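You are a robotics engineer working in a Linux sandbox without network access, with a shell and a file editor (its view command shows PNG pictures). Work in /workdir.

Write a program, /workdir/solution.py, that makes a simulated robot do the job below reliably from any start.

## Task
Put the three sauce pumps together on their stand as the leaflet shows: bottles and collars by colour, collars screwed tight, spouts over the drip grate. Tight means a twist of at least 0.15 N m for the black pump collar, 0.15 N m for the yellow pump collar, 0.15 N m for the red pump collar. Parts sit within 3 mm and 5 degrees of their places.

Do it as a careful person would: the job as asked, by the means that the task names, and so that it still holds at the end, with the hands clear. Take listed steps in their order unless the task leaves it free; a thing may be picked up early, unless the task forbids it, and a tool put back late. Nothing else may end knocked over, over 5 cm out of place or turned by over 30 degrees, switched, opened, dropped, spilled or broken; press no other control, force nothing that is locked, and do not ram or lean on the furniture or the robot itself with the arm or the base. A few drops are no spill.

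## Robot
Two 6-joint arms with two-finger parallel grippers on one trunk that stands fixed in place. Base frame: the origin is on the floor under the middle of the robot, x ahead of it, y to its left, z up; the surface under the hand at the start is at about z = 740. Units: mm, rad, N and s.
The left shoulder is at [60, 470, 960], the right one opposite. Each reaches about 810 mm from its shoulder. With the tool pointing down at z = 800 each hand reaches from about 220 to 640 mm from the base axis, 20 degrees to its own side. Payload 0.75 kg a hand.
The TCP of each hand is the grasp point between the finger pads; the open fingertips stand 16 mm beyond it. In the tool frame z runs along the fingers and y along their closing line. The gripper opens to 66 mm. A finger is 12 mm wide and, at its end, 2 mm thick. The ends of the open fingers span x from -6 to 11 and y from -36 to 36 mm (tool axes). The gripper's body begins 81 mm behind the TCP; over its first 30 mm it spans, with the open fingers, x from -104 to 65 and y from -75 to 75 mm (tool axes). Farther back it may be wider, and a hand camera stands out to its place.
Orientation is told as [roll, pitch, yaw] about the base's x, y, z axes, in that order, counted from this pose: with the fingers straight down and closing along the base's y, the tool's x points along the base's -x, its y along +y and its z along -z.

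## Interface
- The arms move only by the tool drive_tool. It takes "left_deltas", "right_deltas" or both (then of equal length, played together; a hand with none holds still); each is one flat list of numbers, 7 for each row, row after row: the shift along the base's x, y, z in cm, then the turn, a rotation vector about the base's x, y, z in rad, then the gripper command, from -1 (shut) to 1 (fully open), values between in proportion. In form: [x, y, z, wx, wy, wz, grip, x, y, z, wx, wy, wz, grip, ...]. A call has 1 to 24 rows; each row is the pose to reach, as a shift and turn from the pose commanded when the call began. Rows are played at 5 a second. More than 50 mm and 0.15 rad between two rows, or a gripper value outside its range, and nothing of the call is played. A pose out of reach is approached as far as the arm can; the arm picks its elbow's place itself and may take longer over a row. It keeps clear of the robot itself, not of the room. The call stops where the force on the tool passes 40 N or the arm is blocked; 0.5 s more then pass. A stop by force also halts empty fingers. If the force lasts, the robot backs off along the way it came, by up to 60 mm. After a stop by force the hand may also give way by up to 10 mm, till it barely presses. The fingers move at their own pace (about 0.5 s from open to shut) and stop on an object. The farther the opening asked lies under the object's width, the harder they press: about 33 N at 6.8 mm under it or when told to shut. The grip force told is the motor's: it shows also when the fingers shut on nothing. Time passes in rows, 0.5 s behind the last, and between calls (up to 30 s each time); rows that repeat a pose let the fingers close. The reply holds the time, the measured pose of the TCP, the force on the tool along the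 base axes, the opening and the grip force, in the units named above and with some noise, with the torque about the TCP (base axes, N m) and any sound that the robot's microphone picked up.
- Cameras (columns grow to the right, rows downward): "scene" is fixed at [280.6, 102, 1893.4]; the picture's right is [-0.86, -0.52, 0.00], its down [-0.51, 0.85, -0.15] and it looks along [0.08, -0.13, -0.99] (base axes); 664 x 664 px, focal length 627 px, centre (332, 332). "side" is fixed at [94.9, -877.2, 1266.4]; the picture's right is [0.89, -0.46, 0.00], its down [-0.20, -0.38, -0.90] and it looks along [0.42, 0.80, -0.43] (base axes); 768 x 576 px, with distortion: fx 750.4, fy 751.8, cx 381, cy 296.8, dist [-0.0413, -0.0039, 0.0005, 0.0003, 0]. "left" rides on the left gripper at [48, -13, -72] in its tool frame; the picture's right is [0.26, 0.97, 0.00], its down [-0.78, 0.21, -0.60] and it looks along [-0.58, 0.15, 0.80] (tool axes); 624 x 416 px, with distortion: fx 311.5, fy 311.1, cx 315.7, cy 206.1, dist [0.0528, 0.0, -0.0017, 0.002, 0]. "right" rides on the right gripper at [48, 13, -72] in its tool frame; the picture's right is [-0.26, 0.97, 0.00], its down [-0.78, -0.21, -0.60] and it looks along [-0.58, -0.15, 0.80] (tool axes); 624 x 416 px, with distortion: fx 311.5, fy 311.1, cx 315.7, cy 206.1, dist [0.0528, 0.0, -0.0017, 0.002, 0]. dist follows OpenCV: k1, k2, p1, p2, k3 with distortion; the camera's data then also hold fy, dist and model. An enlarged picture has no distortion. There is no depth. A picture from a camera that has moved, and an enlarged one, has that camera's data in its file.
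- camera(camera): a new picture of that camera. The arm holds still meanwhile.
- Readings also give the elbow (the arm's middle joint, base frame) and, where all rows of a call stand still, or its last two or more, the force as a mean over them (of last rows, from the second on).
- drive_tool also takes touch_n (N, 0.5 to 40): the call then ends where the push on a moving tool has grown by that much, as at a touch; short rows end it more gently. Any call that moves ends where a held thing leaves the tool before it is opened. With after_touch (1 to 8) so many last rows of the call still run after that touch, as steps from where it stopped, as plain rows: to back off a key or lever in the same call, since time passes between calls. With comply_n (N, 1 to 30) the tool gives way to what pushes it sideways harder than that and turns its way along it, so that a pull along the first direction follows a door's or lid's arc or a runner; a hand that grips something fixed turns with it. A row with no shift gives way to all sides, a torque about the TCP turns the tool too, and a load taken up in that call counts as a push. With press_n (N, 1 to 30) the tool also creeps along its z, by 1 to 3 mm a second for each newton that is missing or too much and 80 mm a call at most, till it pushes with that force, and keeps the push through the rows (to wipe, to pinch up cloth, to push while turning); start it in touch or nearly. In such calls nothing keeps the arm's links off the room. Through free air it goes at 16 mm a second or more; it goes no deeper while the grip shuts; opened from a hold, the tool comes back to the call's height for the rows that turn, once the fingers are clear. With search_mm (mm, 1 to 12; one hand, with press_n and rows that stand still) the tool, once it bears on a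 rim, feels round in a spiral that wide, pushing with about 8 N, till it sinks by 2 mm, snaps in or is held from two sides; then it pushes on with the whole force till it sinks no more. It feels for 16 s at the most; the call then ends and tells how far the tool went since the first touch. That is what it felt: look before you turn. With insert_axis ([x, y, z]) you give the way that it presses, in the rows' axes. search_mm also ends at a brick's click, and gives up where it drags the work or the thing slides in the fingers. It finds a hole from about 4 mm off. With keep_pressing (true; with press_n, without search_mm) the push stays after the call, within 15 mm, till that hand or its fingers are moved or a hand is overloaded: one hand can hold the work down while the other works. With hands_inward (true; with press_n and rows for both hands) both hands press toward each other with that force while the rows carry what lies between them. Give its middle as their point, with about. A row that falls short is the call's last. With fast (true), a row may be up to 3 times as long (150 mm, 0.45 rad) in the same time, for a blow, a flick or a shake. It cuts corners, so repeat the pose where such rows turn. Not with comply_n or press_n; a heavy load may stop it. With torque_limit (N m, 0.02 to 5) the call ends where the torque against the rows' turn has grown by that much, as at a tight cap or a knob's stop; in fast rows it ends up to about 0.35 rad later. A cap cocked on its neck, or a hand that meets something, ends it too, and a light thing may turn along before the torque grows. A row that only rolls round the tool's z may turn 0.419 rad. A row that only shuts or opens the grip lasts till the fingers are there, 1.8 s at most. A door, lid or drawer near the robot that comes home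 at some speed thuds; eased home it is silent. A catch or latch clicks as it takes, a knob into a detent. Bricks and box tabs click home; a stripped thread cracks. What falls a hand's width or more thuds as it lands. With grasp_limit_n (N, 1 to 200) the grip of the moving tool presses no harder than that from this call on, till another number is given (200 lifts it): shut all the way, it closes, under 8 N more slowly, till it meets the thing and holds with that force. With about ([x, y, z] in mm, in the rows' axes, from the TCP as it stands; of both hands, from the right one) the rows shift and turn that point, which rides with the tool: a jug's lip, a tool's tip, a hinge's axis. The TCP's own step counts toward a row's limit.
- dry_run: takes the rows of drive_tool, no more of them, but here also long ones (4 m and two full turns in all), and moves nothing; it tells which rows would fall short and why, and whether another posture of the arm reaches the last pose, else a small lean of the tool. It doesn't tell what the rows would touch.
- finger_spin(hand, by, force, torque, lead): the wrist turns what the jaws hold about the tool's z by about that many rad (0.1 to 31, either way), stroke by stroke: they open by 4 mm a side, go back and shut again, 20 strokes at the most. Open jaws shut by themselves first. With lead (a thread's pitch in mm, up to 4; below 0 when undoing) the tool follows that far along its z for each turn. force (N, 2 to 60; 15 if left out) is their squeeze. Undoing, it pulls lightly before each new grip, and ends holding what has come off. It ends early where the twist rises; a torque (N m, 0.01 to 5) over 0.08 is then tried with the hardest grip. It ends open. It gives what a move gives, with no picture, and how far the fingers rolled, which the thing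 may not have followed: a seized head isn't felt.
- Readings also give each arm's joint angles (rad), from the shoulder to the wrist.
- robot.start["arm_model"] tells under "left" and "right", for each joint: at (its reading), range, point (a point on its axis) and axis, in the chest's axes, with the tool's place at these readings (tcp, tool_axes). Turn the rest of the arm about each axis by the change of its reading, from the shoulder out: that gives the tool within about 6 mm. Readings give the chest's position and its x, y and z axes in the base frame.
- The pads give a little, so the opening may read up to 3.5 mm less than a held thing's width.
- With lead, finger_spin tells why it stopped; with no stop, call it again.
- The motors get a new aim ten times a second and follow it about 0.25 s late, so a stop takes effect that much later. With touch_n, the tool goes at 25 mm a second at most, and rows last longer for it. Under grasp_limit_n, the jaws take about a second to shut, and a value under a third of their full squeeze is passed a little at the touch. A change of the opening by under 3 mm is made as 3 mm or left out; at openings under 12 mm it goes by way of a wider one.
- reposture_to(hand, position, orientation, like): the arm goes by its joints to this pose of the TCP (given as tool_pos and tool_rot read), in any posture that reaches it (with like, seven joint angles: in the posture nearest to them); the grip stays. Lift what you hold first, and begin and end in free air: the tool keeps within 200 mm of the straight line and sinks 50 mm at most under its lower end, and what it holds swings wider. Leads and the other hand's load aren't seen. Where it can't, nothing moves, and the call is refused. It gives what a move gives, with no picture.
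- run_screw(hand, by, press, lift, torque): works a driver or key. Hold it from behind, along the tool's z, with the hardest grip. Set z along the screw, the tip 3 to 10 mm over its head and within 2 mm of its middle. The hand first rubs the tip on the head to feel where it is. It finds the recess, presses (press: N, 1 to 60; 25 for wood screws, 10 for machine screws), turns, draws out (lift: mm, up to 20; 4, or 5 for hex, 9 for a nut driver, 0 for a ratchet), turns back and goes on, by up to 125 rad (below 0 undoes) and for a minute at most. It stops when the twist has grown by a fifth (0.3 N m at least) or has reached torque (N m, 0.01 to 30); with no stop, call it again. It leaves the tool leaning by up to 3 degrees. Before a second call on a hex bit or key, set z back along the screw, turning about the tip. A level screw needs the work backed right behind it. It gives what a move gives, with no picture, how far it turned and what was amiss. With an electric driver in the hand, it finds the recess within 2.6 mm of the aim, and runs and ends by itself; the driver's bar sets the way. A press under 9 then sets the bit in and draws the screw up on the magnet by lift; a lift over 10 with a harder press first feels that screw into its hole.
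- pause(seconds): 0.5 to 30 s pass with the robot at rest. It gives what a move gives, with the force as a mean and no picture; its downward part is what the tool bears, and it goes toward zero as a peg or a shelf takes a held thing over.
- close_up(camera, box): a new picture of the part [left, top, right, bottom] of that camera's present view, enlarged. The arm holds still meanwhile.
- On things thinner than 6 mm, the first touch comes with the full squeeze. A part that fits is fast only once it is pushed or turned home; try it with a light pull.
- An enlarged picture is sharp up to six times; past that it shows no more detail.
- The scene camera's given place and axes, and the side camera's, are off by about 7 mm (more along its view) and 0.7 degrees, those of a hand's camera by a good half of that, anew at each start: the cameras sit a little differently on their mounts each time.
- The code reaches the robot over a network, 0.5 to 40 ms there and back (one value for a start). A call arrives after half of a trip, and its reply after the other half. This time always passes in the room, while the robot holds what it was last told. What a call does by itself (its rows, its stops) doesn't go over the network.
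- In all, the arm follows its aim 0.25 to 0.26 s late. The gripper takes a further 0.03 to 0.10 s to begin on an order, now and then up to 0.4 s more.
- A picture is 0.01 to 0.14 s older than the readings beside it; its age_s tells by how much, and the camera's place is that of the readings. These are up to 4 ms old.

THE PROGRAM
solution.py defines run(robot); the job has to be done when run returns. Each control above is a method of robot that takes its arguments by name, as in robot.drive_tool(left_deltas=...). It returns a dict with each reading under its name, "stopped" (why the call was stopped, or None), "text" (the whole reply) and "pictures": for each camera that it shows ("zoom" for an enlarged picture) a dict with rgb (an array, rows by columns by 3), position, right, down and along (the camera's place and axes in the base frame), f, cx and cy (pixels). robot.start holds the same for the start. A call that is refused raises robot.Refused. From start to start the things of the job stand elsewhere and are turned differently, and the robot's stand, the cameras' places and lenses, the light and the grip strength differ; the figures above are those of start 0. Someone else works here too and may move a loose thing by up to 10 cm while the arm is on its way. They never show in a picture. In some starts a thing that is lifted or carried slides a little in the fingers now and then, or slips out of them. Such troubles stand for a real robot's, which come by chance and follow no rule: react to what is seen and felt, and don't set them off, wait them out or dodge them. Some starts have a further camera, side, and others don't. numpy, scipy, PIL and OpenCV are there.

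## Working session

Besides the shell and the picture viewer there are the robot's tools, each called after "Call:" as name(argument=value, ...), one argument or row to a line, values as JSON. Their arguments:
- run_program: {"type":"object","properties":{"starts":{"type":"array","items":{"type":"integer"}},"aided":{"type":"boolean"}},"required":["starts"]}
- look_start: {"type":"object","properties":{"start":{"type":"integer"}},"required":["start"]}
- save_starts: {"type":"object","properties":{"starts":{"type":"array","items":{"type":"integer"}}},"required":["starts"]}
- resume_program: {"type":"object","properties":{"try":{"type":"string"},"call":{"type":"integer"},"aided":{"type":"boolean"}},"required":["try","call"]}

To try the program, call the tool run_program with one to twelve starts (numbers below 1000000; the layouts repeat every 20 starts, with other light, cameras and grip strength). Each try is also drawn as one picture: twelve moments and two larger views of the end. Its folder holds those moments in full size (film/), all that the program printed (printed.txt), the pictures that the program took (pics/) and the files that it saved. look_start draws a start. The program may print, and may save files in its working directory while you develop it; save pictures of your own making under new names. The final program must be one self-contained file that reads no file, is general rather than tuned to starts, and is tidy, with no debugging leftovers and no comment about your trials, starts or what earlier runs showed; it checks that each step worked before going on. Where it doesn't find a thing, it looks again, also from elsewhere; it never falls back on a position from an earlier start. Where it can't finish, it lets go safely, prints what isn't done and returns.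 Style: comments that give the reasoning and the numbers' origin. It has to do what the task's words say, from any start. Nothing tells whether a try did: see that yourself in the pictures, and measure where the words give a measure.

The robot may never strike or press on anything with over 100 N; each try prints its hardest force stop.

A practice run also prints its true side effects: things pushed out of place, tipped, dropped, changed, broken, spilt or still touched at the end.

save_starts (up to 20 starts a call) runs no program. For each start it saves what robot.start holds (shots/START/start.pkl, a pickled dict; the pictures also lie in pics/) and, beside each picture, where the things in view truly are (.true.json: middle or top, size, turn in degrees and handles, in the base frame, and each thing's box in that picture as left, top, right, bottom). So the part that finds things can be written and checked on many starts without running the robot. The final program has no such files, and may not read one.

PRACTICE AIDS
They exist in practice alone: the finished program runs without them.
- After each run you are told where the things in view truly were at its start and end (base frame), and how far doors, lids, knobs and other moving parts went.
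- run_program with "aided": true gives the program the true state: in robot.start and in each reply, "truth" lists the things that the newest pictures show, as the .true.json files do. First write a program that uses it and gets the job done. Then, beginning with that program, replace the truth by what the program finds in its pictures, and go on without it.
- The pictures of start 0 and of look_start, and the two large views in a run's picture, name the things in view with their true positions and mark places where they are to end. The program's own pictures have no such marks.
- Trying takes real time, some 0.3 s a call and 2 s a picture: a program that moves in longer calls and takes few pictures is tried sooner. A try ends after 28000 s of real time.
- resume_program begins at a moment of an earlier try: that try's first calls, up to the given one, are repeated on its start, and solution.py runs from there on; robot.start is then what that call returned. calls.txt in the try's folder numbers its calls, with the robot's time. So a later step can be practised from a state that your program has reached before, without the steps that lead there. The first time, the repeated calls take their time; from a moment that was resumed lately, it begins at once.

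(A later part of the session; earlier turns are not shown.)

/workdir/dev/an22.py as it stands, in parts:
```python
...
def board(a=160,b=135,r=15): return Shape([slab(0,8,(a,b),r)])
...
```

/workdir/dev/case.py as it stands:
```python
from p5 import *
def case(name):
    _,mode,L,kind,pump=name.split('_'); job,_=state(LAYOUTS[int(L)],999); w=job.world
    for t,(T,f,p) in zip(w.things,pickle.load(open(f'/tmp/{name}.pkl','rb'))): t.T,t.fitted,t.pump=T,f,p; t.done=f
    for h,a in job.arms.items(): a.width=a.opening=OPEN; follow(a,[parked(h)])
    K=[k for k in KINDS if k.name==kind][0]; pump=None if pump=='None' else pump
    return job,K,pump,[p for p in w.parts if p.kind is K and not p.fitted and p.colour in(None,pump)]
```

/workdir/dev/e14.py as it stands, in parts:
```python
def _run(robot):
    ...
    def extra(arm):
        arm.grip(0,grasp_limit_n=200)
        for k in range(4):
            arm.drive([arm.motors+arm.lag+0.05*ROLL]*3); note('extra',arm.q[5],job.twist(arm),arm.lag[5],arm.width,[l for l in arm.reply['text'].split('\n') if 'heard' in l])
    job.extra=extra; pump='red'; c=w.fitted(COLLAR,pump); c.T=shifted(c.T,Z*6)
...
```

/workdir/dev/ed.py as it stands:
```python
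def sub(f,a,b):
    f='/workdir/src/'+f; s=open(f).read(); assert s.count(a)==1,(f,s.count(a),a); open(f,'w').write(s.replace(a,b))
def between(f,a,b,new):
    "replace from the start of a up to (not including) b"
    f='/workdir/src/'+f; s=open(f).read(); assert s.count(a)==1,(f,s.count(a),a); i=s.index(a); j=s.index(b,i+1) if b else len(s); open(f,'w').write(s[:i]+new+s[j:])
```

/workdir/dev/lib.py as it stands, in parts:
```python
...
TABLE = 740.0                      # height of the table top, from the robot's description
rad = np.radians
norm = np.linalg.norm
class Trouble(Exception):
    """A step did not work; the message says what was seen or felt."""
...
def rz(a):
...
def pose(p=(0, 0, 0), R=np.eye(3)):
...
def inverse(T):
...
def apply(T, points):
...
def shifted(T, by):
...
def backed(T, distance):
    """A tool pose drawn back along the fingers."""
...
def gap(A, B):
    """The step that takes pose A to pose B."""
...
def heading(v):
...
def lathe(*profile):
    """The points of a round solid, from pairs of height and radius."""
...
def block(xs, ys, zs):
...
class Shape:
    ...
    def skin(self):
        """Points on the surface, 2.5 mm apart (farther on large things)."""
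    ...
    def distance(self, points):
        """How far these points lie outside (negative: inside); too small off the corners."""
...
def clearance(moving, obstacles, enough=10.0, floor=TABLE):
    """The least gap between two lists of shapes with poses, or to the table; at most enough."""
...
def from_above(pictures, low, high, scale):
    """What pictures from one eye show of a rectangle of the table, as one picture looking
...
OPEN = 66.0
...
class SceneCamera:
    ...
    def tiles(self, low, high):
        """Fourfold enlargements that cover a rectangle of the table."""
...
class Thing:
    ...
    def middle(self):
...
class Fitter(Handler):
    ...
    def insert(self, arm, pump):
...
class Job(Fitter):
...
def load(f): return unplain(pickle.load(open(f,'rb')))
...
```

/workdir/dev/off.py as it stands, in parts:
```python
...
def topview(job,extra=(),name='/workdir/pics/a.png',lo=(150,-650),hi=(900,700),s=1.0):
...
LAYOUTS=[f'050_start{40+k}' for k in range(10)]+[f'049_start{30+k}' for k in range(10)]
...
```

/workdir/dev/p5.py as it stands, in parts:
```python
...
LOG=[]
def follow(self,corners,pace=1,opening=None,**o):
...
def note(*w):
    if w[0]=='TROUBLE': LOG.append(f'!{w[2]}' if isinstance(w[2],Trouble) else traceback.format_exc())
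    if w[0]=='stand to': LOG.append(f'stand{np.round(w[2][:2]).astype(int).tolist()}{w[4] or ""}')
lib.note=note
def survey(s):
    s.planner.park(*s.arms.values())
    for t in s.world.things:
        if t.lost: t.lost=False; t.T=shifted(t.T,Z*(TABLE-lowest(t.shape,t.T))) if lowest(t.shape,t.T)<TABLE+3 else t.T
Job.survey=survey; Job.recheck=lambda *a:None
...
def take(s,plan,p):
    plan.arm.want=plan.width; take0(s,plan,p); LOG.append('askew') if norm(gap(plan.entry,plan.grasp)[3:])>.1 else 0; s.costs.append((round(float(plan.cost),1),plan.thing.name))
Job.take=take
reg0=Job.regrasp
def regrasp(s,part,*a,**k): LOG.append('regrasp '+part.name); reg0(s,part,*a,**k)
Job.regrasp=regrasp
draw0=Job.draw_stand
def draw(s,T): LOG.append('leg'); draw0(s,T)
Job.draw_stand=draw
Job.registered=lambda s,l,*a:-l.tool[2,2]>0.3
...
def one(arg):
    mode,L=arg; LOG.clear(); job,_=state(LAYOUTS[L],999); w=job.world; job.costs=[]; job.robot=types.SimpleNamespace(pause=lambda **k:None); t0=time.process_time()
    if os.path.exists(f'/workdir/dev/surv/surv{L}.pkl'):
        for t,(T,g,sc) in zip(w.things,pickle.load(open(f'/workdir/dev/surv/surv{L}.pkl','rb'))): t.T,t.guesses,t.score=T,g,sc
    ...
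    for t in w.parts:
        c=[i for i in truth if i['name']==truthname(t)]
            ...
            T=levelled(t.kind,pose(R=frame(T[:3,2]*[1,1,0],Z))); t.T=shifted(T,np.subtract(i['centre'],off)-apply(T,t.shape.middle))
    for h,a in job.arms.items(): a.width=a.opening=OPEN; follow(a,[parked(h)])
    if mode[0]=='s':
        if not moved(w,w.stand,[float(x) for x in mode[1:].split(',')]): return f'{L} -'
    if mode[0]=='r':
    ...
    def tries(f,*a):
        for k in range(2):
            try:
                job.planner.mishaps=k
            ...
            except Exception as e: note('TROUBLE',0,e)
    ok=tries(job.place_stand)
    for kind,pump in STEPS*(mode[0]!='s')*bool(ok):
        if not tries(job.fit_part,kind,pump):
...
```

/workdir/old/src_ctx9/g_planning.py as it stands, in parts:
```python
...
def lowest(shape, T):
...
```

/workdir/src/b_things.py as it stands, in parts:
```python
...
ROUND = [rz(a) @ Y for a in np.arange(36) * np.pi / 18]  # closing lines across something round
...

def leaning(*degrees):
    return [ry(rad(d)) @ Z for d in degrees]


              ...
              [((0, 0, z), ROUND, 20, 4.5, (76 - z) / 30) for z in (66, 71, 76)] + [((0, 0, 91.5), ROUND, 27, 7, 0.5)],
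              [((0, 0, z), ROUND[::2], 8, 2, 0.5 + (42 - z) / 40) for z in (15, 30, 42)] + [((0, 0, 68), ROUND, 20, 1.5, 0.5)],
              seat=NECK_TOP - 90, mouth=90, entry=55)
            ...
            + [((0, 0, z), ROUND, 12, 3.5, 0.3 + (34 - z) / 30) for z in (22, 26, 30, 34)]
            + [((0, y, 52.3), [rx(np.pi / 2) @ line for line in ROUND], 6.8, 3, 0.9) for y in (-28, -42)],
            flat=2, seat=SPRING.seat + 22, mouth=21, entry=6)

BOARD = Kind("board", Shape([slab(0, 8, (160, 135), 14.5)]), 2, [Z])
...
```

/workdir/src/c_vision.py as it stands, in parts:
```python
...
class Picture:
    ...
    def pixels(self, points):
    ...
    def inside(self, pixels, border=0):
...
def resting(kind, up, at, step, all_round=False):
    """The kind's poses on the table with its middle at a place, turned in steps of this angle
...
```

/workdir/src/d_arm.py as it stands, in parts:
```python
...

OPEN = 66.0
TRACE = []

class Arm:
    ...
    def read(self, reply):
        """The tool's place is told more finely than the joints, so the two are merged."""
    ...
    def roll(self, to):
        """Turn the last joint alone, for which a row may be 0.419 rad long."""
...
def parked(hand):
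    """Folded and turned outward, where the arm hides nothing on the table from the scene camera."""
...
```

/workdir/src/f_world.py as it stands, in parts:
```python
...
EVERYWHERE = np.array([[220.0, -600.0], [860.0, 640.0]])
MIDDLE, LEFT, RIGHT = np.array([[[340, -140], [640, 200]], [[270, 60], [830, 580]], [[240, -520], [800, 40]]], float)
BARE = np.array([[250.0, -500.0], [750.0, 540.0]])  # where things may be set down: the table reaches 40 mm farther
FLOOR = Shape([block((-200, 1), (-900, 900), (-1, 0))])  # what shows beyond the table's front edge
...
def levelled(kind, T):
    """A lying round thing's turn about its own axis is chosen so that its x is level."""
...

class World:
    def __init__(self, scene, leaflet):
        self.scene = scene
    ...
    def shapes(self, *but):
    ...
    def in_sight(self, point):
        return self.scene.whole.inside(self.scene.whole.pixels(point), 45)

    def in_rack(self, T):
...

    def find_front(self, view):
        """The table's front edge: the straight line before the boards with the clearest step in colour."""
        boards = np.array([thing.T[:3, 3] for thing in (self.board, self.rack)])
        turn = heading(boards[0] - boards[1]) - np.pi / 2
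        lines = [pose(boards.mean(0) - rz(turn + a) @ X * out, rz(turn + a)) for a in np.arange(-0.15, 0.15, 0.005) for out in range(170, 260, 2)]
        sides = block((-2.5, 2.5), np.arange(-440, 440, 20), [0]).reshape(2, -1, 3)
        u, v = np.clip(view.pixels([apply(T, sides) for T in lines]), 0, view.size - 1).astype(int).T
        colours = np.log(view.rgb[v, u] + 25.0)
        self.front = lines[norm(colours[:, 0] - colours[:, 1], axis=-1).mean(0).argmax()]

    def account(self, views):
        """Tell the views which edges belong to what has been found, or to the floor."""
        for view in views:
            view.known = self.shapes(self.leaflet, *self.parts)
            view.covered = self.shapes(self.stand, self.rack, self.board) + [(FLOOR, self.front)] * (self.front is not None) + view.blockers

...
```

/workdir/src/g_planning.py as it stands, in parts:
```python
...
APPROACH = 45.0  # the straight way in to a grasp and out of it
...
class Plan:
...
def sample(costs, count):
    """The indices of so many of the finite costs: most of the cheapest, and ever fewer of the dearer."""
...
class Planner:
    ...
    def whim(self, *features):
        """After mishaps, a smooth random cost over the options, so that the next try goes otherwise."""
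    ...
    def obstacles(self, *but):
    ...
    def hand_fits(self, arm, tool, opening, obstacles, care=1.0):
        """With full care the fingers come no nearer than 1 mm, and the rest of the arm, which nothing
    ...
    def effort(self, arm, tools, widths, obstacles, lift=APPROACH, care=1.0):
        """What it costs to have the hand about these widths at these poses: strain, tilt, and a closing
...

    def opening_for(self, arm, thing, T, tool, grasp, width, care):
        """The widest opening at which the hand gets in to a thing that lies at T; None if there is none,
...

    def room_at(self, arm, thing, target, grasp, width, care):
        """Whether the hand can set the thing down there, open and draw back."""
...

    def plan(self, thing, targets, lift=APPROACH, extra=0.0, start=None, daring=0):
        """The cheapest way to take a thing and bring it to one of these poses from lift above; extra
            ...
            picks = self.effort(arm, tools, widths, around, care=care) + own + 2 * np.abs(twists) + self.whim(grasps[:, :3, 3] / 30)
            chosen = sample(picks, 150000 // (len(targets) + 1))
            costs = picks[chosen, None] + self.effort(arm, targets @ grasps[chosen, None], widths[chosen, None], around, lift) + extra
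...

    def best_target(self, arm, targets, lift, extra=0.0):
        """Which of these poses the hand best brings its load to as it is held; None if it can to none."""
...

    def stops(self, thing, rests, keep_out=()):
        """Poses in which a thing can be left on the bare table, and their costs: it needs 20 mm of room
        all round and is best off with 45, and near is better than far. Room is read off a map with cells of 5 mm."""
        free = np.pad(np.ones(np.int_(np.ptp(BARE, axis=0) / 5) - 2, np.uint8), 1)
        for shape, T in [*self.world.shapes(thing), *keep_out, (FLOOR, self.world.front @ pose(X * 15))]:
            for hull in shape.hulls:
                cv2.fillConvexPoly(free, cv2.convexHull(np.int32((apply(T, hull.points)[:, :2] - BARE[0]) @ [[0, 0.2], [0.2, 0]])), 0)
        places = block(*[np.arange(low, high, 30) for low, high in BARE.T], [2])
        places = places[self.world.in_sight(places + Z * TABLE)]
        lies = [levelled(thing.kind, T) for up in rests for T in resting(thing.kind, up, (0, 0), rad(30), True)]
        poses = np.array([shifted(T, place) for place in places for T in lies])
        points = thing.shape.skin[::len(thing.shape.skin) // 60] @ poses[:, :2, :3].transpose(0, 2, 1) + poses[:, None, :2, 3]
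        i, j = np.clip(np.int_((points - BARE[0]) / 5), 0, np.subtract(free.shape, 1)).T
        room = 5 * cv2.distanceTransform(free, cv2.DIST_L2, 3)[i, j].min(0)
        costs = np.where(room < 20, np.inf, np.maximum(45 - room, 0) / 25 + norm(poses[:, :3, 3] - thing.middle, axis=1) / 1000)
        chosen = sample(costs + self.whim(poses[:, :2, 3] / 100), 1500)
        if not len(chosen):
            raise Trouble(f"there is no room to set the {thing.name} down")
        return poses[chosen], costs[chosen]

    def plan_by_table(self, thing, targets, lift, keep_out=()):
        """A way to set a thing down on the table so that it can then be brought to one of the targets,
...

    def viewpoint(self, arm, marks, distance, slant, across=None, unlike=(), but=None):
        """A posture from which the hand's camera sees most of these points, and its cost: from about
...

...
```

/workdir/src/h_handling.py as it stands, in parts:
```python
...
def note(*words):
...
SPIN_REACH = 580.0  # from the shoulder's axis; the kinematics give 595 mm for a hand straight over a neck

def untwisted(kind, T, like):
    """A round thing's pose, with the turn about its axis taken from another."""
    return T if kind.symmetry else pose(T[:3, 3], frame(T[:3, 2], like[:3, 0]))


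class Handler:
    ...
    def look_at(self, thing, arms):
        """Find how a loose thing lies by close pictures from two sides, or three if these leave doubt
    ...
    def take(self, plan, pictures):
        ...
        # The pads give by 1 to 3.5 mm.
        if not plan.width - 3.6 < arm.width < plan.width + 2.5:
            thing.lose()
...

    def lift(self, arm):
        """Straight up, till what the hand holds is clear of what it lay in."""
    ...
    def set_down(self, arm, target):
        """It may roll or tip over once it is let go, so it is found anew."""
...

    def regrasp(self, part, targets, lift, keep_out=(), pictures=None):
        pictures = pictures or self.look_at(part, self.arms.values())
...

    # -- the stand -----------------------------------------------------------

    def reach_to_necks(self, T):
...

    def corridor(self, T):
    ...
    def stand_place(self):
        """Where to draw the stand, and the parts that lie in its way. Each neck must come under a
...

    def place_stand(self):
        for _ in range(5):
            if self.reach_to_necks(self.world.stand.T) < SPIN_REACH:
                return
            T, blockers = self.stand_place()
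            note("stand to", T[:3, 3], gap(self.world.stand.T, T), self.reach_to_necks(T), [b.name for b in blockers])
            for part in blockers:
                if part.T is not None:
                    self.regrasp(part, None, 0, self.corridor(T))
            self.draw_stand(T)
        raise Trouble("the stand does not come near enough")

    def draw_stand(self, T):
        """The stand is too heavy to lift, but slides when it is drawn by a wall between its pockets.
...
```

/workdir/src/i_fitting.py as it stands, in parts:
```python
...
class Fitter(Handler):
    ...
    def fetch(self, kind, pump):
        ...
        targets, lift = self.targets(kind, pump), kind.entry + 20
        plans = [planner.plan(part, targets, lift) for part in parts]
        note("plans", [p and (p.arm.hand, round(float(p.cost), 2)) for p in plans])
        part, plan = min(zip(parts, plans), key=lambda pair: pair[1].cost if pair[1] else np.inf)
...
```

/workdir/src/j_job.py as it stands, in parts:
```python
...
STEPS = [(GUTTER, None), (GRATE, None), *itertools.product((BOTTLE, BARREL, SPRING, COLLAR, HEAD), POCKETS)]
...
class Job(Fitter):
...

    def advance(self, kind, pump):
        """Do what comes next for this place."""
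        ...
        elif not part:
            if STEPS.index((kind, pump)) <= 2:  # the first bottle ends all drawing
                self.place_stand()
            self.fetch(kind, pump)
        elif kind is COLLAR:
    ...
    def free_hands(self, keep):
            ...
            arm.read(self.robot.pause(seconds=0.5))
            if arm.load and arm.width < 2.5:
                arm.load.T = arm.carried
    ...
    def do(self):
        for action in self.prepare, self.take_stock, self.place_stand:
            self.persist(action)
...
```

View /workdir/pics/a.png

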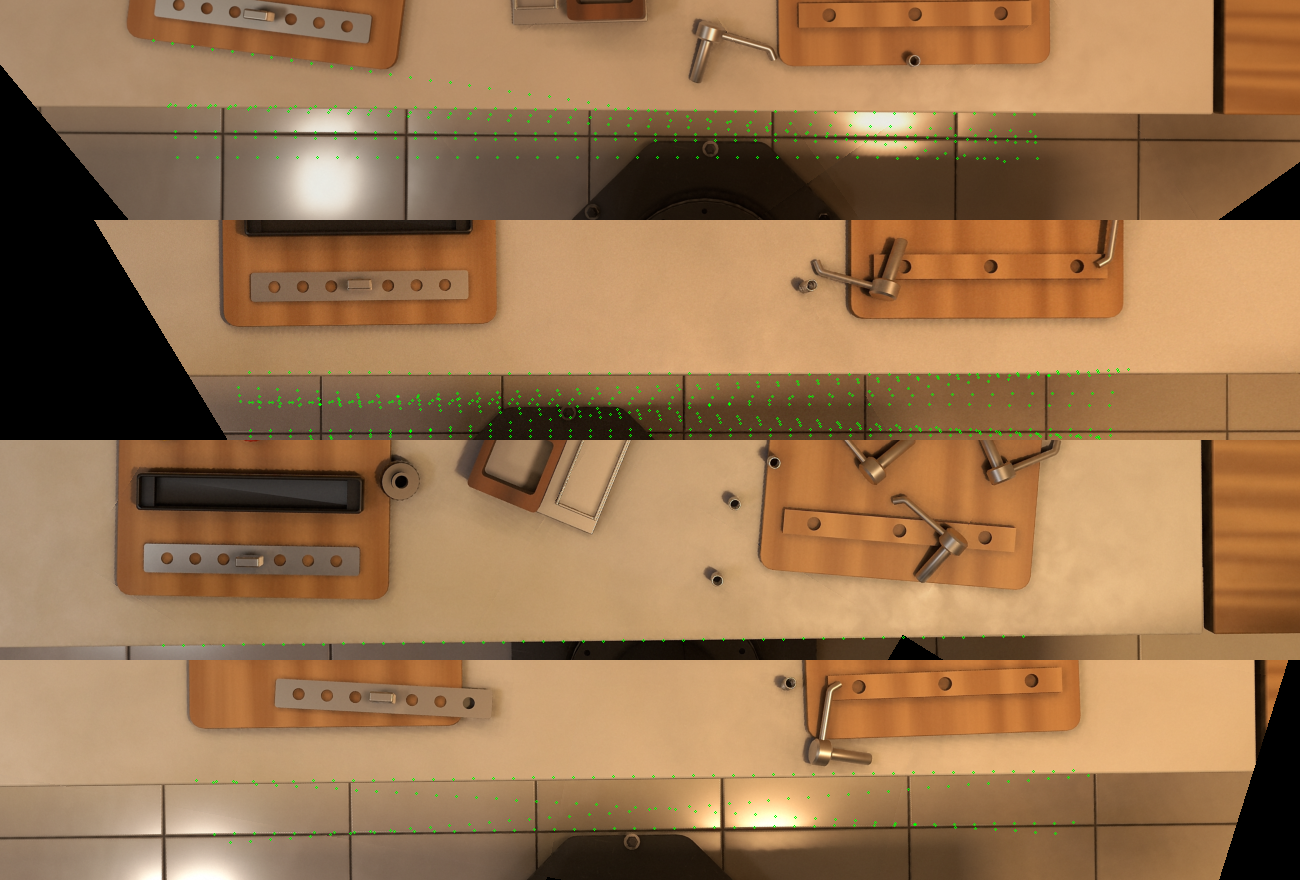

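```bash
cd /workdir; cat > /tmp/e1.py <<'E'
import sys; sys.path.insert(0,'/workdir/dev')
from ed import *
between('f_world.py','    def find_front(self, view):','    def account(self, views):','''    def find_front(self, view):
        """The table's front edge: the first straight line before the boards with a step in colour along
        most of its length. (The joints of the floor's tiles make stronger ones farther out.)"""
        boards = np.array([thing.T[:3, 3] for thing in (self.board, self.rack)])
        turns = heading(boards[0] - boards[1]) - np.pi / 2 + np.arange(-0.15, 0.15, 0.005)
        lines = np.array([[pose(boards.mean(0) - rz(a) @ X * out, rz(a)) for a in turns] for out in range(170, 260, 2)])
        sides = block((-2.5, 2.5), np.arange(-440, 440, 10), [0]).reshape(2, -1, 3)
        u, v = np.clip(view.pixels([apply(T, sides) for T in np.concatenate(lines)]), 0, view.size - 1).astype(int).T
        colours = np.log(view.rgb[v, u] + 25.0)
        steps = np.percentile(norm(colours[:, 0] - colours[:, 1], axis=-1), 30, axis=0).reshape(len(lines), -1)
        first = np.argmax(steps.max(1) > min(0.17, steps.max() / 2))
        self.front = np.concatenate(lines[first:first + 4])[steps[first:first + 4].argmax()]

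''')
between('f_world.py','BARE = np.array','FLOOR =','BARE = np.array([[20.0, -585.0], [520.0, 640.0]])  # where things may be set down, from the middle of the table\'s front edge\n')
sub('f_world.py','''        return self.scene.whole.inside(self.scene.whole.pixels(point), 45)
''','''        surveyed = np.all((point[..., :2] > EVERYWHERE[0] + 25) & (point[..., :2] < EVERYWHERE[1] - 25), -1)
        return surveyed & self.scene.whole.inside(self.scene.whole.pixels(point), 45)
''')
sub('f_world.py','''class World:
''','''@contextlib.contextmanager
def supposing(thing, T):
    """For planning: as if a thing lay at T, or with None, were gone."""
    real, thing.T = thing.T, T
    try:
        yield
    finally:
        thing.T = real


class World:
''')
# grips
sub('b_things.py','''def leaning(*degrees):''','''def by_rim(radius, z, thickness, depth, cost):
    """Grips all round a disc, with the fingers on its two faces."""
    return [(line * radius + Z * z, [Z, -Z], thickness, depth, cost) for line in ROUND[::2]]


def leaning(*degrees):''')
sub('b_things.py','''[((0, 0, z), ROUND[::2], 8, 2, 0.5 + (42 - z) / 40) for z in (15, 30, 42)] + [((0, 0, 68), ROUND, 20, 1.5, 0.5)],''',
 '''[((0, 0, z), ROUND, 8, 2, 0.5 + (42 - z) / 40) for z in (15, 30, 42)] + [((0, 0, z), ROUND, 20, 1.5, 0.5) for z in (61, 72)]
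              + by_rim(12.5, 91.5, 3, 1.3, 2),''')
sub('b_things.py','''for y in (-28, -42)],
''','''for y in (-28, -42)],
            by_rim(10, 52.6, 14.7, 2.5, 0.7),
''')
between('g_planning.py','    def opening_for(self','    def room_at(','''    def opening_for(self, arm, thing, T, tool, grasp, width, spread, care):
        """The widest opening at which the hand gets in to a thing that lies at T; None if there is none,
        or if the closing fingers, or the thing as they turn it, would meet something else."""
        around, own = self.obstacles(thing), [(thing.kind.body, T)]
        lying = clearance([(thing.shape, T)], around, 0)
        if self.hand_fits(arm, tool, width, around, care) and clearance([(thing.shape, tool @ inverse(grasp))], around, 0) > lying - 2:
            for spare in 10, 7, 1.5 + 3 * care:
                opening = min(spread + 2 * spare, OPEN)
                if all(self.hand_fits(arm, backed(tool, back), opening, around + own, care) for back in (0, 12, 28, APPROACH)):
                    return opening
        return None

''')
between('g_planning.py','    def plan(self, thing','    def best_target(','''    def ways_in(self, kind, T, daring):
        """Grasps of a thing that lies at T: the tool's poses on the way in, and in the thing's frame once the
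        fingers have closed, the width then and the spread before, and the costs. Daring adds the odd grips,
        and draws random variants: pointed between the steps, up to 3 mm off the middle of the pads, and up
        to 60 degrees askew, so that the closing fingers (14 mm wide) turn the thing."""
        grasps, widths, costs = kind.grasps(daring > 0)
        if not daring:
            return T @ grasps, grasps, widths, widths, costs
        chance = np.random.default_rng([self.mishaps, daring])
        some = chance.integers(len(grasps), size=min(60 * len(grasps), 60000))
        lean, aside, twist = chance.uniform(-1, 1, (3, len(some))) * [[0.09], [3], [rad(60)]]
        twist *= chance.random(len(some)) < 0.6
        grasps = backed(grasps[some], -12)
        grasps[:, :3, :3] = grasps[:, :3, :3] @ Rotation.from_rotvec(np.outer(lean, Y)).as_matrix()
        grasps = shifted(grasps, grasps[:, :3, 0] * aside[:, None])
        tools = T @ grasps
        tools[:, :3, :3] = Rotation.from_rotvec(np.outer(twist, Z)).as_matrix() @ tools[:, :3, :3]
        spreads = (widths[some] + 14 * np.abs(np.sin(twist))) / np.cos(twist)
        return backed(tools, 12), backed(grasps, 12), widths[some], spreads, costs[some] + 2 * np.abs(twist) + np.abs(aside) / 6

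    def plan(self, thing, targets, lift=APPROACH, extra=0.0, start=None, daring=0):
        """The cheapest way to take a thing and bring it to one of these poses from lift above; extra
        is a cost for each of them. None if there is no way. Daring 2 also halves the margins."""
        start, around, care = thing.T if start is None else start, self.obstacles(thing), 0.5 if daring > 1 else 1.0
        tools, grasps, widths, spreads, own = self.ways_in(thing.kind, start, daring)
        options, extra = [], np.broadcast_to(extra, len(targets))
        targets, extra = targets[np.isfinite(extra)], extra[np.isfinite(extra)]
        for arm in self.arms.values():
            picks = self.effort(arm, tools, np.minimum(spreads, OPEN - 8), around, care=care) + own + self.whim(grasps[:, :3, 3] / 30)
            chosen = sample(np.where(spreads < OPEN - 8, picks, np.inf), 150000 // (len(targets) + 1))
            costs = picks[chosen, None] + self.effort(arm, targets @ grasps[chosen, None], widths[chosen, None], around, lift) + extra
            options += [(row[k], arm, g, k) for g, row in zip(chosen, costs) for k in np.argsort(row)[:6] if row[k] < np.inf]
        openings, best, checks = {}, None, 0
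        for cost, arm, g, k in sorted(options, key=lambda option: option[0]):
            if (best and cost > best.cost) or checks > (150 if best else 600):
                break
            if (arm, g) not in openings:
                openings[arm, g] = self.opening_for(arm, thing, start, tools[g], grasps[g], widths[g], spreads[g], care)
                checks += 1
            if (opening := openings[arm, g]) is None:
                continue
            cost += 0.12 * (min(spreads[g] + 20, OPEN) - opening)
            if not best or cost < best.cost:
                checks += 1
                if self.room_at(arm, thing, targets[k], grasps[g], widths[g], 1.0):
                    best = Plan(arm, thing, inverse(start) @ tools[g], grasps[g], widths[g], opening, targets[k], cost)
        return best

''')
between('g_planning.py','    def stops(self','        room = 5 *','''    def stops(self, thing, rests, keep_out=()):
        """Poses in which a thing can be left on the table or the plain board, and their costs: it needs 20 mm of
        room all round and is best off with 45, and near is better than far. Room is read off a map with cells of 5 mm."""
        world = self.world
        corner, size = world.front @ pose([*BARE[0], 0]), np.ptp(BARE, axis=0)
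        free = np.pad(np.ones(np.int_(size / 5) - 2, np.uint8), 1)
        for shape, T in [*world.shapes(thing), *keep_out]:
            for hull in shape.hulls:
                outline = cv2.convexHull(np.int32(apply(inverse(corner) @ T, hull.points)[:, 1::-1] / 5).copy())
                cv2.drawContours(free, [outline], 0, 0, 1 if shape is BOARD.shape else cv2.FILLED)
        places = apply(corner, block(np.arange(0, size[0], 25), np.arange(0, size[1], 25), [2]))
        places = places[world.in_sight(places)]
        if world.board.T is not None:
            places[:, 2] += 8 * (BOARD.shape.distance(apply(inverse(world.board.T), places)) < 0)
        lies = np.array([levelled(thing.kind, T) for up in rests for T in resting(thing.kind, up, (0, 0), rad(20), True)])
        poses = np.concatenate([shifted(lies, place - Z * TABLE) for place in places])
        local = inverse(corner) @ poses
        points = thing.shape.skin[::len(thing.shape.skin) // 60] @ local[:, :2, :3].transpose(0, 2, 1) + local[:, None, :2, 3]
        i, j = np.clip(np.int_(points / 5), 0, np.subtract(free.shape, 1)).T
''')
E
python3 /tmp/e1.py; grep -n "in_sight\|BARE" src/*.py; grep -n "def inside" -A4 src/c_vision.py
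```

```text
src/f_world.py:11:BARE = np.array([[20.0, -585.0], [520.0, 640.0]])  # where things may be set down, from the middle of the table's front edge
src/f_world.py:86:    def in_sight(self, point):
src/g_planning.py:150:        corner, size = world.front @ pose([*BARE[0], 0]), np.ptp(BARE, axis=0)
src/g_planning.py:157:        places = places[world.in_sight(places)]
58:    def inside(self, pixels, border=0):
59-        return np.all((pixels >= border) & (pixels <= self.size - 1 - border), -1)
60-
61-    def box(self, point=None, half=None):
62-        """The box for an enlargement about a point. Past six times it would show nothing more."""
```

```bash
cd /workdir; cat > /tmp/e1.py <<'E'
import sys; sys.path.insert(0,'/workdir/dev')
from ed import *
sub('g_planning.py','''        return backed(tools, 12), backed(grasps, 12), widths[some], spreads, costs[some] + 2 * np.abs(twist) + np.abs(aside) / 6
''','''        costs = np.where(spreads < OPEN - 8, costs[some] + 2 * np.abs(twist) + np.abs(aside) / 6, np.inf)
        return backed(tools, 12), backed(grasps, 12), widths[some], spreads, costs
''')
sub('g_planning.py','''self.effort(arm, tools, np.minimum(spreads, OPEN - 8), around''','''self.effort(arm, tools, spreads, around''')
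sub('g_planning.py','''sample(np.where(spreads < OPEN - 8, picks, np.inf), 150000''','''sample(picks, 150000''')
sub('g_planning.py','''    def viewpoint(self''','''    def hindrance(self, thing, keep_out):
        """The nearest loose part without which a hand could take a thing."""
        others = [part for part in self.world.parts if part is not thing and part.T is not None and not part.fitted]
        for other in sorted(others, key=lambda part: norm(part.middle - thing.middle) - part.shape.radius)[:3]:
            with supposing(other, None):
                helps = self.plan_by_table(thing, None, 0, keep_out)
            if helps and self.plan_by_table(other, None, 0, keep_out):
                return other
        raise Trouble(f"no hand can take the {thing.name} as it lies")

    def viewpoint(self''')
between('h_handling.py','    def regrasp(self','    # -- the stand','''    def regrasp(self, part, targets=None, lift=0, keep_out=(), pictures=None):
        """Lay a part down elsewhere; or first, the one that is in the hand's way."""
        pictures = pictures or self.look_at(part, self.arms.values())
        plan = self.planner.plan_by_table(part, targets, lift, keep_out)
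        if plan is None:
            other = self.planner.hindrance(part, keep_out)
            note("hindrance", other.name)
            pictures = self.look_at(other, self.arms.values())
            plan = self.planner.plan_by_table(other, None, 0, [*keep_out, (ELBOW_ROOM, pose(part.middle))])
        if plan is None:
            raise Trouble(f"the {part.name} is hemmed in")
        self.take(plan, pictures)
        self.lift(plan.arm)
        self.set_down(plan.arm, plan.target)

''')
sub('h_handling.py','''

def untwisted''','''ELBOW_ROOM = Shape([lathe((-1, 90), (1, 90))])


def untwisted''')
between('h_handling.py','    def place_stand(self):','    def draw_stand(','''    def place_stand(self):
        for _ in range(12):
            if self.reach_to_necks(self.world.stand.T) < SPIN_REACH:
                return
            T, blockers = self.stand_place()
            note("stand to", T[:3, 3], gap(self.world.stand.T, T), self.reach_to_necks(T), [b.name for b in blockers])
            if blockers:
                self.regrasp(blockers[self.planner.mishaps % len(blockers)], keep_out=self.corridor(T))
            else:
                self.draw_stand(T)
        raise Trouble("the stand does not come near enough")

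''')
sub('h_handling.py','''        if not plan.width - 3.6 < arm.width''','''        if not max(plan.width - 3.6, EMPTY) < arm.width''')
sub('d_arm.py','''OPEN = 66.0
''','''OPEN, EMPTY = 66.0, 0.6  # the widest opening, and the most that fingers shut on nothing read
''')
sub('j_job.py','arm.width < 2.5:','arm.width <= EMPTY:')
sub('i_fitting.py','''        plans = [planner.plan(part, targets, lift) for part in parts]
''','''        # Where none can be brought as it lies, they get their turns, the nearest first.
        parts.sort(key=lambda part: min(norm(part.middle - arm.base) for arm in self.arms.values()))
        parts = list(np.roll(parts, -planner.mishaps))
        plans = [planner.plan(part, targets, lift) for part in parts]
''')
sub('j_job.py','''            if STEPS.index((kind, pump)) <= 2:  # the first bottle ends all drawing
                self.place_stand()
''','''            # The first bottle ends all drawing.
            if (kind, pump) == STEPS[2] or (pump is None and not self.handier_here()):
                self.place_stand()
''')
sub('j_job.py','''    def advance(self''','''    def handier_here(self):
        """Whether more of the gutter and the grate can be put straight in before the stand is drawn than after."""
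        stand, counts = self.world.stand, []
        if self.reach_to_necks(stand.T) < SPIN_REACH:
            return True
        for T in stand.T, self.stand_place()[0]:
            with supposing(stand, T):
                counts.append(sum(bool(self.planner.plan(part, self.targets(part.kind, None), part.kind.entry + 20))
                                  for part in self.world.parts[:2] if part.T is not None and not part.fitted))
        note("handier", counts)
        return counts[0] > counts[1]

    def advance(self''')
sub('j_job.py','''        for action in self.prepare, self.take_stock, self.place_stand:''','''        for action in self.prepare, self.take_stock:''')
s=open('/workdir/dev/p5.py').read()
s=s.replace("t.T=shifted(t.T,Z*(TABLE-lowest(t.shape,t.T))) if lowest(t.shape,t.T)<TABLE+3 else t.T","t.T=shifted(t.T,Z*-2) if t is not s.world.stand else t.T")
s=s.replace("""    if w[0]=='stand to'""","""    if w[0] in('hindrance',) or w[0]=='handier' and w[1][0]>w[1][1]: LOG.append(str(w))
    if w[0]=='stand to'""")
s=s.replace("for k in range(2):\n            try:","for k in range(4):\n            try:")
s=s.replace("ok=tries(job.place_stand)\n    for kind,pump in STEPS*(mode[0]!='s')*bool(ok):","for kind,pump in STEPS[:3 if mode[0]=='s' else 99]:")
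s=s.replace("    for h,a in job.arms.items(): a.width=a.opening=OPEN; follow(a,[parked(h)])\n    if mode","    w.find_front(from_above(load(f'/workdir/runs/{LAYOUTS[L]}/tiles.pkl')['tiles'],EVERYWHERE[0]-30,EVERYWHERE[1]+30,1.0))\n    for h,a in job.arms.items(): a.width=a.opening=OPEN; follow(a,[parked(h)])\n    if mode")
s=s.replace("LOG.append('askew') if norm(gap(plan.entry,plan.grasp)[3:])>.1 else 0;","LOG.append(f'askew{57*norm(gap(plan.entry,plan.grasp)[3:]):.0f}') if norm(gap(plan.entry,plan.grasp)[3:])>.1 else 0; LOG.append(f'rim') if plan.width in(3,14.7) else 0;")
s=s.replace("draw0(s,T)\n","""b=s.world.stand.T; draw0(s,T); [setattr(p,'T',s.world.stand.T@inverse(b)@p.T) for p in s.world.parts if p.fitted]\n""")
open('/workdir/dev/p5.py','w').write(s)
E
python3 /tmp/e1.py; ./build.sh dev/j1.py; grep -n "def draw" dev/p5.py; timeout 570 python3 dev/p5.py 0 8 9 10 13 14 16 17 18 19 7
```

```text
38:def draw(s,T): LOG.append('leg'); b=s.world.stand.T; draw0(s,T); [setattr(p,'T',s.world.stand.T@inverse(b)@p.T) for p in s.world.parts if p.fitted]
8 stand [509.  39.] -97 46s reach 554 [(2.3, 'barrel'), (3.7, 'barrel')] stand[-120, 10]['grate']; regrasp grate; stand[-120, 10]; leg; regrasp barrel x2; askew43
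9 stand [504.  36.] -90 259s reach 557 [(4.3, 'spring'), (4.5, 'spring')] stand[-120, 10]['head', 'spring']; regrasp head; stand[-120, 10]['spring']; regrasp spring; stand[-120, 10]; leg; regrasp spring x8; !the spring cannot be brought to its place; regrasp spring x8; !the spring cannot be brought to its place; regrasp spring x8; !the spring cannot be brought to its place; regrasp spring x8; !the spring cannot be brought to its place; FAILED spring red; at [577. 355. 750.] [-0.  1. -0.]
10 stand [440.  44.] -124 30s reach 558 [(3.7, 'barrel'), (4.5, 'barrel')] stand[-50, 10]; leg; regrasp barrel; rim; regrasp barrel
13 stand [532.  97.] -92 47s reach 561 [(5.5, 'barrel'), (5.5, 'yellow bottle')] stand[-160, 10]; leg; regrasp yellow bottle; regrasp barrel; rim; regrasp barrel; !no hand can take the barrel as it lies; regrasp barrel; askew21
14 stand [533. -40.] 171 119s reach 561 [(2.6, 'black bottle'), (2.8, 'barrel')] stand[-80, -70]; leg; regrasp gutter x8; !the gutter cannot be brought to its place; regrasp gutter x8; !the gutter cannot be brought to its place; regrasp gutter x8; !the gutter cannot be brought to its place; regrasp gutter x8; !the gutter cannot be brought to its place; FAILED gutter None; at [514. 485. 745.] [0.02 0.01 0.99]; regrasp black bottle; regrasp barrel; regrasp black collar x8; !the collar cannot be brought to its place; regrasp black collar x8; !the collar cannot be brought to its place; regrasp black collar x8; !the collar cannot be brought to its place; regrasp black collar x8; !the collar cannot be brought to its place; FAILED collar black; at [433.  30. 742.] [-0.11  0.15  1.21]
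16 stand [496. -78.] -15 41s reach 568 [(3.8, 'red bottle'), (5.0, 'barrel')] stand[-80, -60]; leg; regrasp gutter x8; !the gutter cannot be brought to its place; regrasp gutter x8; !the gutter cannot be brought to its place; regrasp gutter; regrasp grate; regrasp red bottle; regrasp barrel x2; rim
17 stand [478. -16.] -92 162s reach 554 [(3.0, 'barrel'), (4.1, 'barrel')] stand[-100, -20]; leg; regrasp barrel x2; rim; regrasp spring; !no hand can take the spring as it lies; regrasp spring; !no hand can take the spring as it lies; regrasp spring; !no hand can take the spring as it lies; regrasp spring; !no hand can take the spring as it lies; FAILED spring red; at [ 502. -195.  759.] [0. 0. 1.]
18 stand [486.  15.] 18 37s reach 558 [(2.2, 'black bottle'), (5.1, 'head')] stand[-80, 30]; leg; regrasp black bottle; regrasp barrel
19 stand [417. 151.] -35 91s reach 561 [(5.4, 'head'), (6.0, 'barrel')] regrasp barrel x3; !no hand can take the barrel as it lies; regrasp barrel; !no hand can take the barrel as it lies; regrasp barrel; !no hand can take the barrel as it lies; regrasp barrel; !no hand can take the barrel as it lies; FAILED barrel red; at [635. -34. 749.] [ 0.15 -0.98  0.1 ]; regrasp spring; askew59; regrasp head; rim
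7 stand [462.  91.] -22 40s reach 554 [(4.6, 'barrel'), (4.6, 'barrel')] stand[-50, 50]; leg; regrasp barrel x2
```

```bash
cd /workdir; python3 - <<'E'
s=open('/workdir/dev/p5.py').read()
s=s.replace("draw0=Job.draw_stand","""set0=Job.set_down
def set_down(s,arm,T):
    p=arm.load; set0(s,arm,T); U,_,V=np.linalg.svd(p.T[:3,:3]); p.T[:3,:3]=U@V; LOG.append(f'{arm.hand[0]}>{np.int_(p.middle[:2]).tolist()}{"|" if abs(T[2,2])>.9 else "-"}'.replace(' ',''))
Job.set_down=set_down
draw0=Job.draw_stand""")
s=s.replace("for k in range(4):\n            try:","for k in range(TRIES):\n            try:").replace("LOG=[]","LOG=[]; TRIES=int(os.environ.get('TRIES',3))")
s=s.replace("LOG.append('regrasp '+part.name)","LOG.append('re '+part.name)")
open('/workdir/dev/p5.py','w').write(s)
E
TRIES=1 timeout 570 python3 dev/p5.py 0 9 14 16; python3 dev/why.py 17_spring_red
```

```text
9 stand [504.  36.] -90 115s reach 557 [(2.3, 'head'), (2.3, 'spring')] stand[-120, 10]['head', 'spring']; re head; r>[651,-470]-; stand[-120, 10]['spring']; re spring; l>[577,405]-; stand[-120, 10]; leg; re spring; l>[577,380]-; re spring; l>[577,380]-; re spring; l>[577,380]-; re spring; l>[577,380]-; re spring; l>[577,380]-; re spring; l>[577,380]-; re spring; l>[577,380]-; re spring; l>[577,380]-; !the spring cannot be brought to its place; FAILED spring red; at [577. 380. 750.] [-0.16 -0.99 -0.  ]
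14 stand [533. -40.] 171 76s reach 561 [(2.6, 'black bottle'), (2.8, 'barrel')] stand[-80, -70]; leg; re gutter; l>[512,460]|; re gutter; l>[512,460]|; re gutter; l>[512,460]|; re gutter; l>[512,460]|; re gutter; l>[512,460]|; re gutter; l>[512,460]|; re gutter; l>[512,460]|; re gutter; l>[512,460]|; !the gutter cannot be brought to its place; FAILED gutter None; at [513. 460. 745.] [-0.  0.  1.]; re black bottle; l>[456,36]|; re barrel; r>[456,36]-; re black collar; l>[456,36]|; re black collar; l>[456,36]|; re black collar; l>[456,36]|; re black collar; l>[456,36]|; re black collar; l>[456,36]|; re black collar; l>[456,36]|; re black collar; l>[456,36]|; re black collar; l>[456,36]|; !the collar cannot be brought to its place; FAILED collar black; at [457.  36. 748.] [ 0. -0.  1.]
16 stand [496. -78.] -15 42s reach 568 [(3.8, 'red bottle'), (5.0, 'barrel')] stand[-80, -60]; leg; re gutter; l>[473,-5]|; re gutter; l>[473,-5]|; re gutter; l>[473,-5]|; re gutter; l>[473,-5]|; re gutter; l>[473,-5]|; re gutter; l>[473,-5]|; re gutter; l>[473,-5]|; re gutter; l>[473,-5]|; !the gutter cannot be brought to its place; FAILED gutter None; at [473.  -6. 745.] [-0.  0.  1.]; re grate; l>[473,19]|; re red bottle; l>[398,19]|; re barrel; r>[420,-555]-; re barrel; rim; r>[495,-555]-
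== 17_spring_red
spring [ 502. -195.  759.] [0. 0. 1.]
  left kin 0 sieve 0 good 0 []Traceback (most recent call last):
  File "/workdir/dev/why.py", line 23, in <module>
    for p in parts: why(job,p)
                    ~~~^^^^^^^
  File "/workdir/dev/why.py", line 12, in why
    good=[g for g in np.flatnonzero(np.isfinite(e1))[:400] if P.opening_for(arm,part,part.T,tools[g],grasps[g],widths[g],care)]
                                                              ~~~~~~~~~~~~~^^^^^^^^^^^^^^^^^^^^^^^^^^^^^^^^^^^^^^^^^^^^^^^^^^^
TypeError: Planner.opening_for() missing 1 required positional argument: 'care'
```

```bash
cd /workdir; cat > dev/why3.py <<'E'
from case import *
for name in sys.argv[1:]:
    job,K,pump,parts=case('case_0_'+name); print('==',name); P=job.planner; thing=parts[0]; w=job.world
    w.find_front(from_above(load(f'/workdir/runs/{LAYOUTS[int(name.split("_")[0])]}/tiles.pkl')['tiles'],EVERYWHERE[0]-30,EVERYWHERE[1]+30,1.0))
    targets,lift=job.targets(K,pump),K.entry+20; around=P.obstacles(thing)
    stops,costs=P.stops(thing,K.rests[:K.flat]); grasps,widths,own=K.grasps(); print('stops',len(stops),'seat',targets[0][:3,3])
    for arm in job.arms.values():
        e=P.effort(arm, targets @ grasps[:, None], widths[:, None], around, lift); ends=own+e.min(1); some=sample(ends,200)
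        ok=[g for g in some if any(P.room_at(arm,thing,targets[k],grasps[g],widths[g],1.0) for k in sample(e[g],4))]
        print(arm.hand,'ends',np.isfinite(ends).sum(),'room',len(ok),'of',len(some))
        if not ok: continue
        for obs in ([],around):
            t0=time.time(); picks=P.effort(arm,shifted(stops,Z*-2)[:,None]@grasps[ok],widths[ok],obs).min(1); f=np.isfinite(picks); print('  onward',f.sum(),round(time.time()-t0,1),'y range',f.any() and np.percentile(stops[f,1,3],[0,50,90,100]))
        pl=P.plan(thing,stops,extra=costs+picks); print('  plan',pl and (pl.arm.hand,pl.target[:3,3],pl.cost, bool(P.plan(thing,targets,lift,start=shifted(pl.target,Z*-2)))))
E
python3 dev/why3.py 9_spring_red 14_gutter_None 14_collar_black 16_gutter_None
```

```text
== 9_spring_red
stops 1451 seat [412.59 -39.15 846.  ]
left ends 2304 room 180 of 195
  onward 771 0.4 y range [-69.92 379.87 555.11 605.27]
  onward 574 0.7 y range [-19.94 404.86 580.   605.27]
  plan None
right ends 2592 room 191 of 196
  onward 157 0.2 y range [-495.15 -320.13  -19.93   55.08]
  onward 141 0.3 y range [-495.15 -345.13  -44.97   30.03]
  plan None
== 14_gutter_None
stops 270 seat [463.69 -68.07 746.52]
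left ends 0 room 0 of 0
right ends 18 room 10 of 18
  onward 41 0.0 y range [-566.83 -565.19 -540.52 -539.21]
  onward 41 0.0 y range [-566.83 -565.19 -540.52 -539.21]
  plan None
== 14_collar_black
stops 1373 seat [ 527.61 -159.31  848.02]
left ends 0 room 0 of 0
right ends 684 room 170 of 185
  onward 442 0.2 y range [-567.81 -128.87   36.39   62.04]
  onward 368 0.4 y range [-567.81  -65.73   36.72   62.04]
  plan None
== 16_gutter_None
stops 477 seat [ 413.73 -181.75  746.59]
left ends 0 room 0 of 0
right ends 18 room 10 of 18
  onward 25 0.0 y range [-556.59 -556.15 -240.78   -5.71]
  onward 25 0.0 y range [-556.59 -556.15 -240.78   -5.71]
  plan ('left', array([473.22,  -5.71, 742.12]), np.float64(1.0821640999259738), True)
```

```bash
cd /workdir; cat > /tmp/t2.py <<'E'
import sys; sys.path.insert(0,'/workdir/dev')
from case import *
job,K,pump,parts=case('case_0_14_gutter_None'); P=job.planner; thing=parts[0]; w=job.world
w.find_front(from_above(load(f'/workdir/runs/{LAYOUTS[14]}/tiles.pkl')['tiles'],EVERYWHERE[0]-30,EVERYWHERE[1]+30,1.0))
stops,costs=P.stops(thing,K.rests[:K.flat])
topview(job,[(K.shape,T) for T in stops[::3]],s=0.8)
for T,c in zip(stops,costs):
    if abs(T[1,3])<130: print(T[:3,3],round(np.degrees(heading(T[:3,0]))),round(c,2))
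print(w.stand.T, job.arms['right'].base)
E
python3 /tmp/t2.py | tail -40
```

```text
[681.33 -16.87 742.06] -109 1.29
[506.67  10.41 742.06] 175 1.3
[556.66   9.76 742.06] -33 1.3
[581.66   9.43 742.06] -33 1.3
[606.66   9.1  742.06] -33 1.31
[631.66   8.78 742.06] -166 1.31
[631.66   8.78 742.06] 175 1.31
[481.67  10.74 742.06] 156 1.32
[531.67  10.09 742.06] -33 1.32
[630.68 -66.22 742.06] -71 1.33
[606.33 -15.89 742.06] 175 1.33
[606.66   9.1  742.06] -166 1.33
[631.33 -16.22 742.06] 175 1.34
[706.98  32.8  742.06] -109 1.34
[531.34 -14.91 742.06] -14 1.35
[556.34 -15.24 742.06] 156 1.35
[681.33 -16.87 742.06] 62 1.35
[606.01 -40.89 742.06] -33 1.35
[655.35 -91.54 742.06] -52 1.36
[631.   -41.22 742.06] -14 1.36
[656.   -41.54 742.06] -109 1.37
[630.68 -66.22 742.06] 118 1.38
[606.99  34.1  742.06] -14 1.39
[631.99  33.78 742.06] -14 1.4
[ 705.02 -117.19  742.06] -90 1.4
[630.68 -66.22 742.06] 137 1.41
[707.31  57.79 742.06] 62 1.43
[656.98  33.45 742.06] 43 1.43
[630.35 -91.21 742.06] 99 1.43
[ 655.02 -116.54  742.06] 118 1.44
[581.34 -15.57 742.06] 137 1.46
[706.32 -17.2  742.06] -90 1.47
[606.01 -40.89 742.06] 156 1.49
[606.01 -40.89 742.06] 137 1.49
[630.68 -66.22 742.06] -90 1.49
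[630.68 -66.22 742.06] -52 1.52
[[  -0.97   -0.25   -0.    452.64]
 [   0.25   -0.97   -0.   -110.14]
 [  -0.     -0.      1.    740.01]
 [   0.      0.      0.      1.  ]] [  60. -470.  960.]
```

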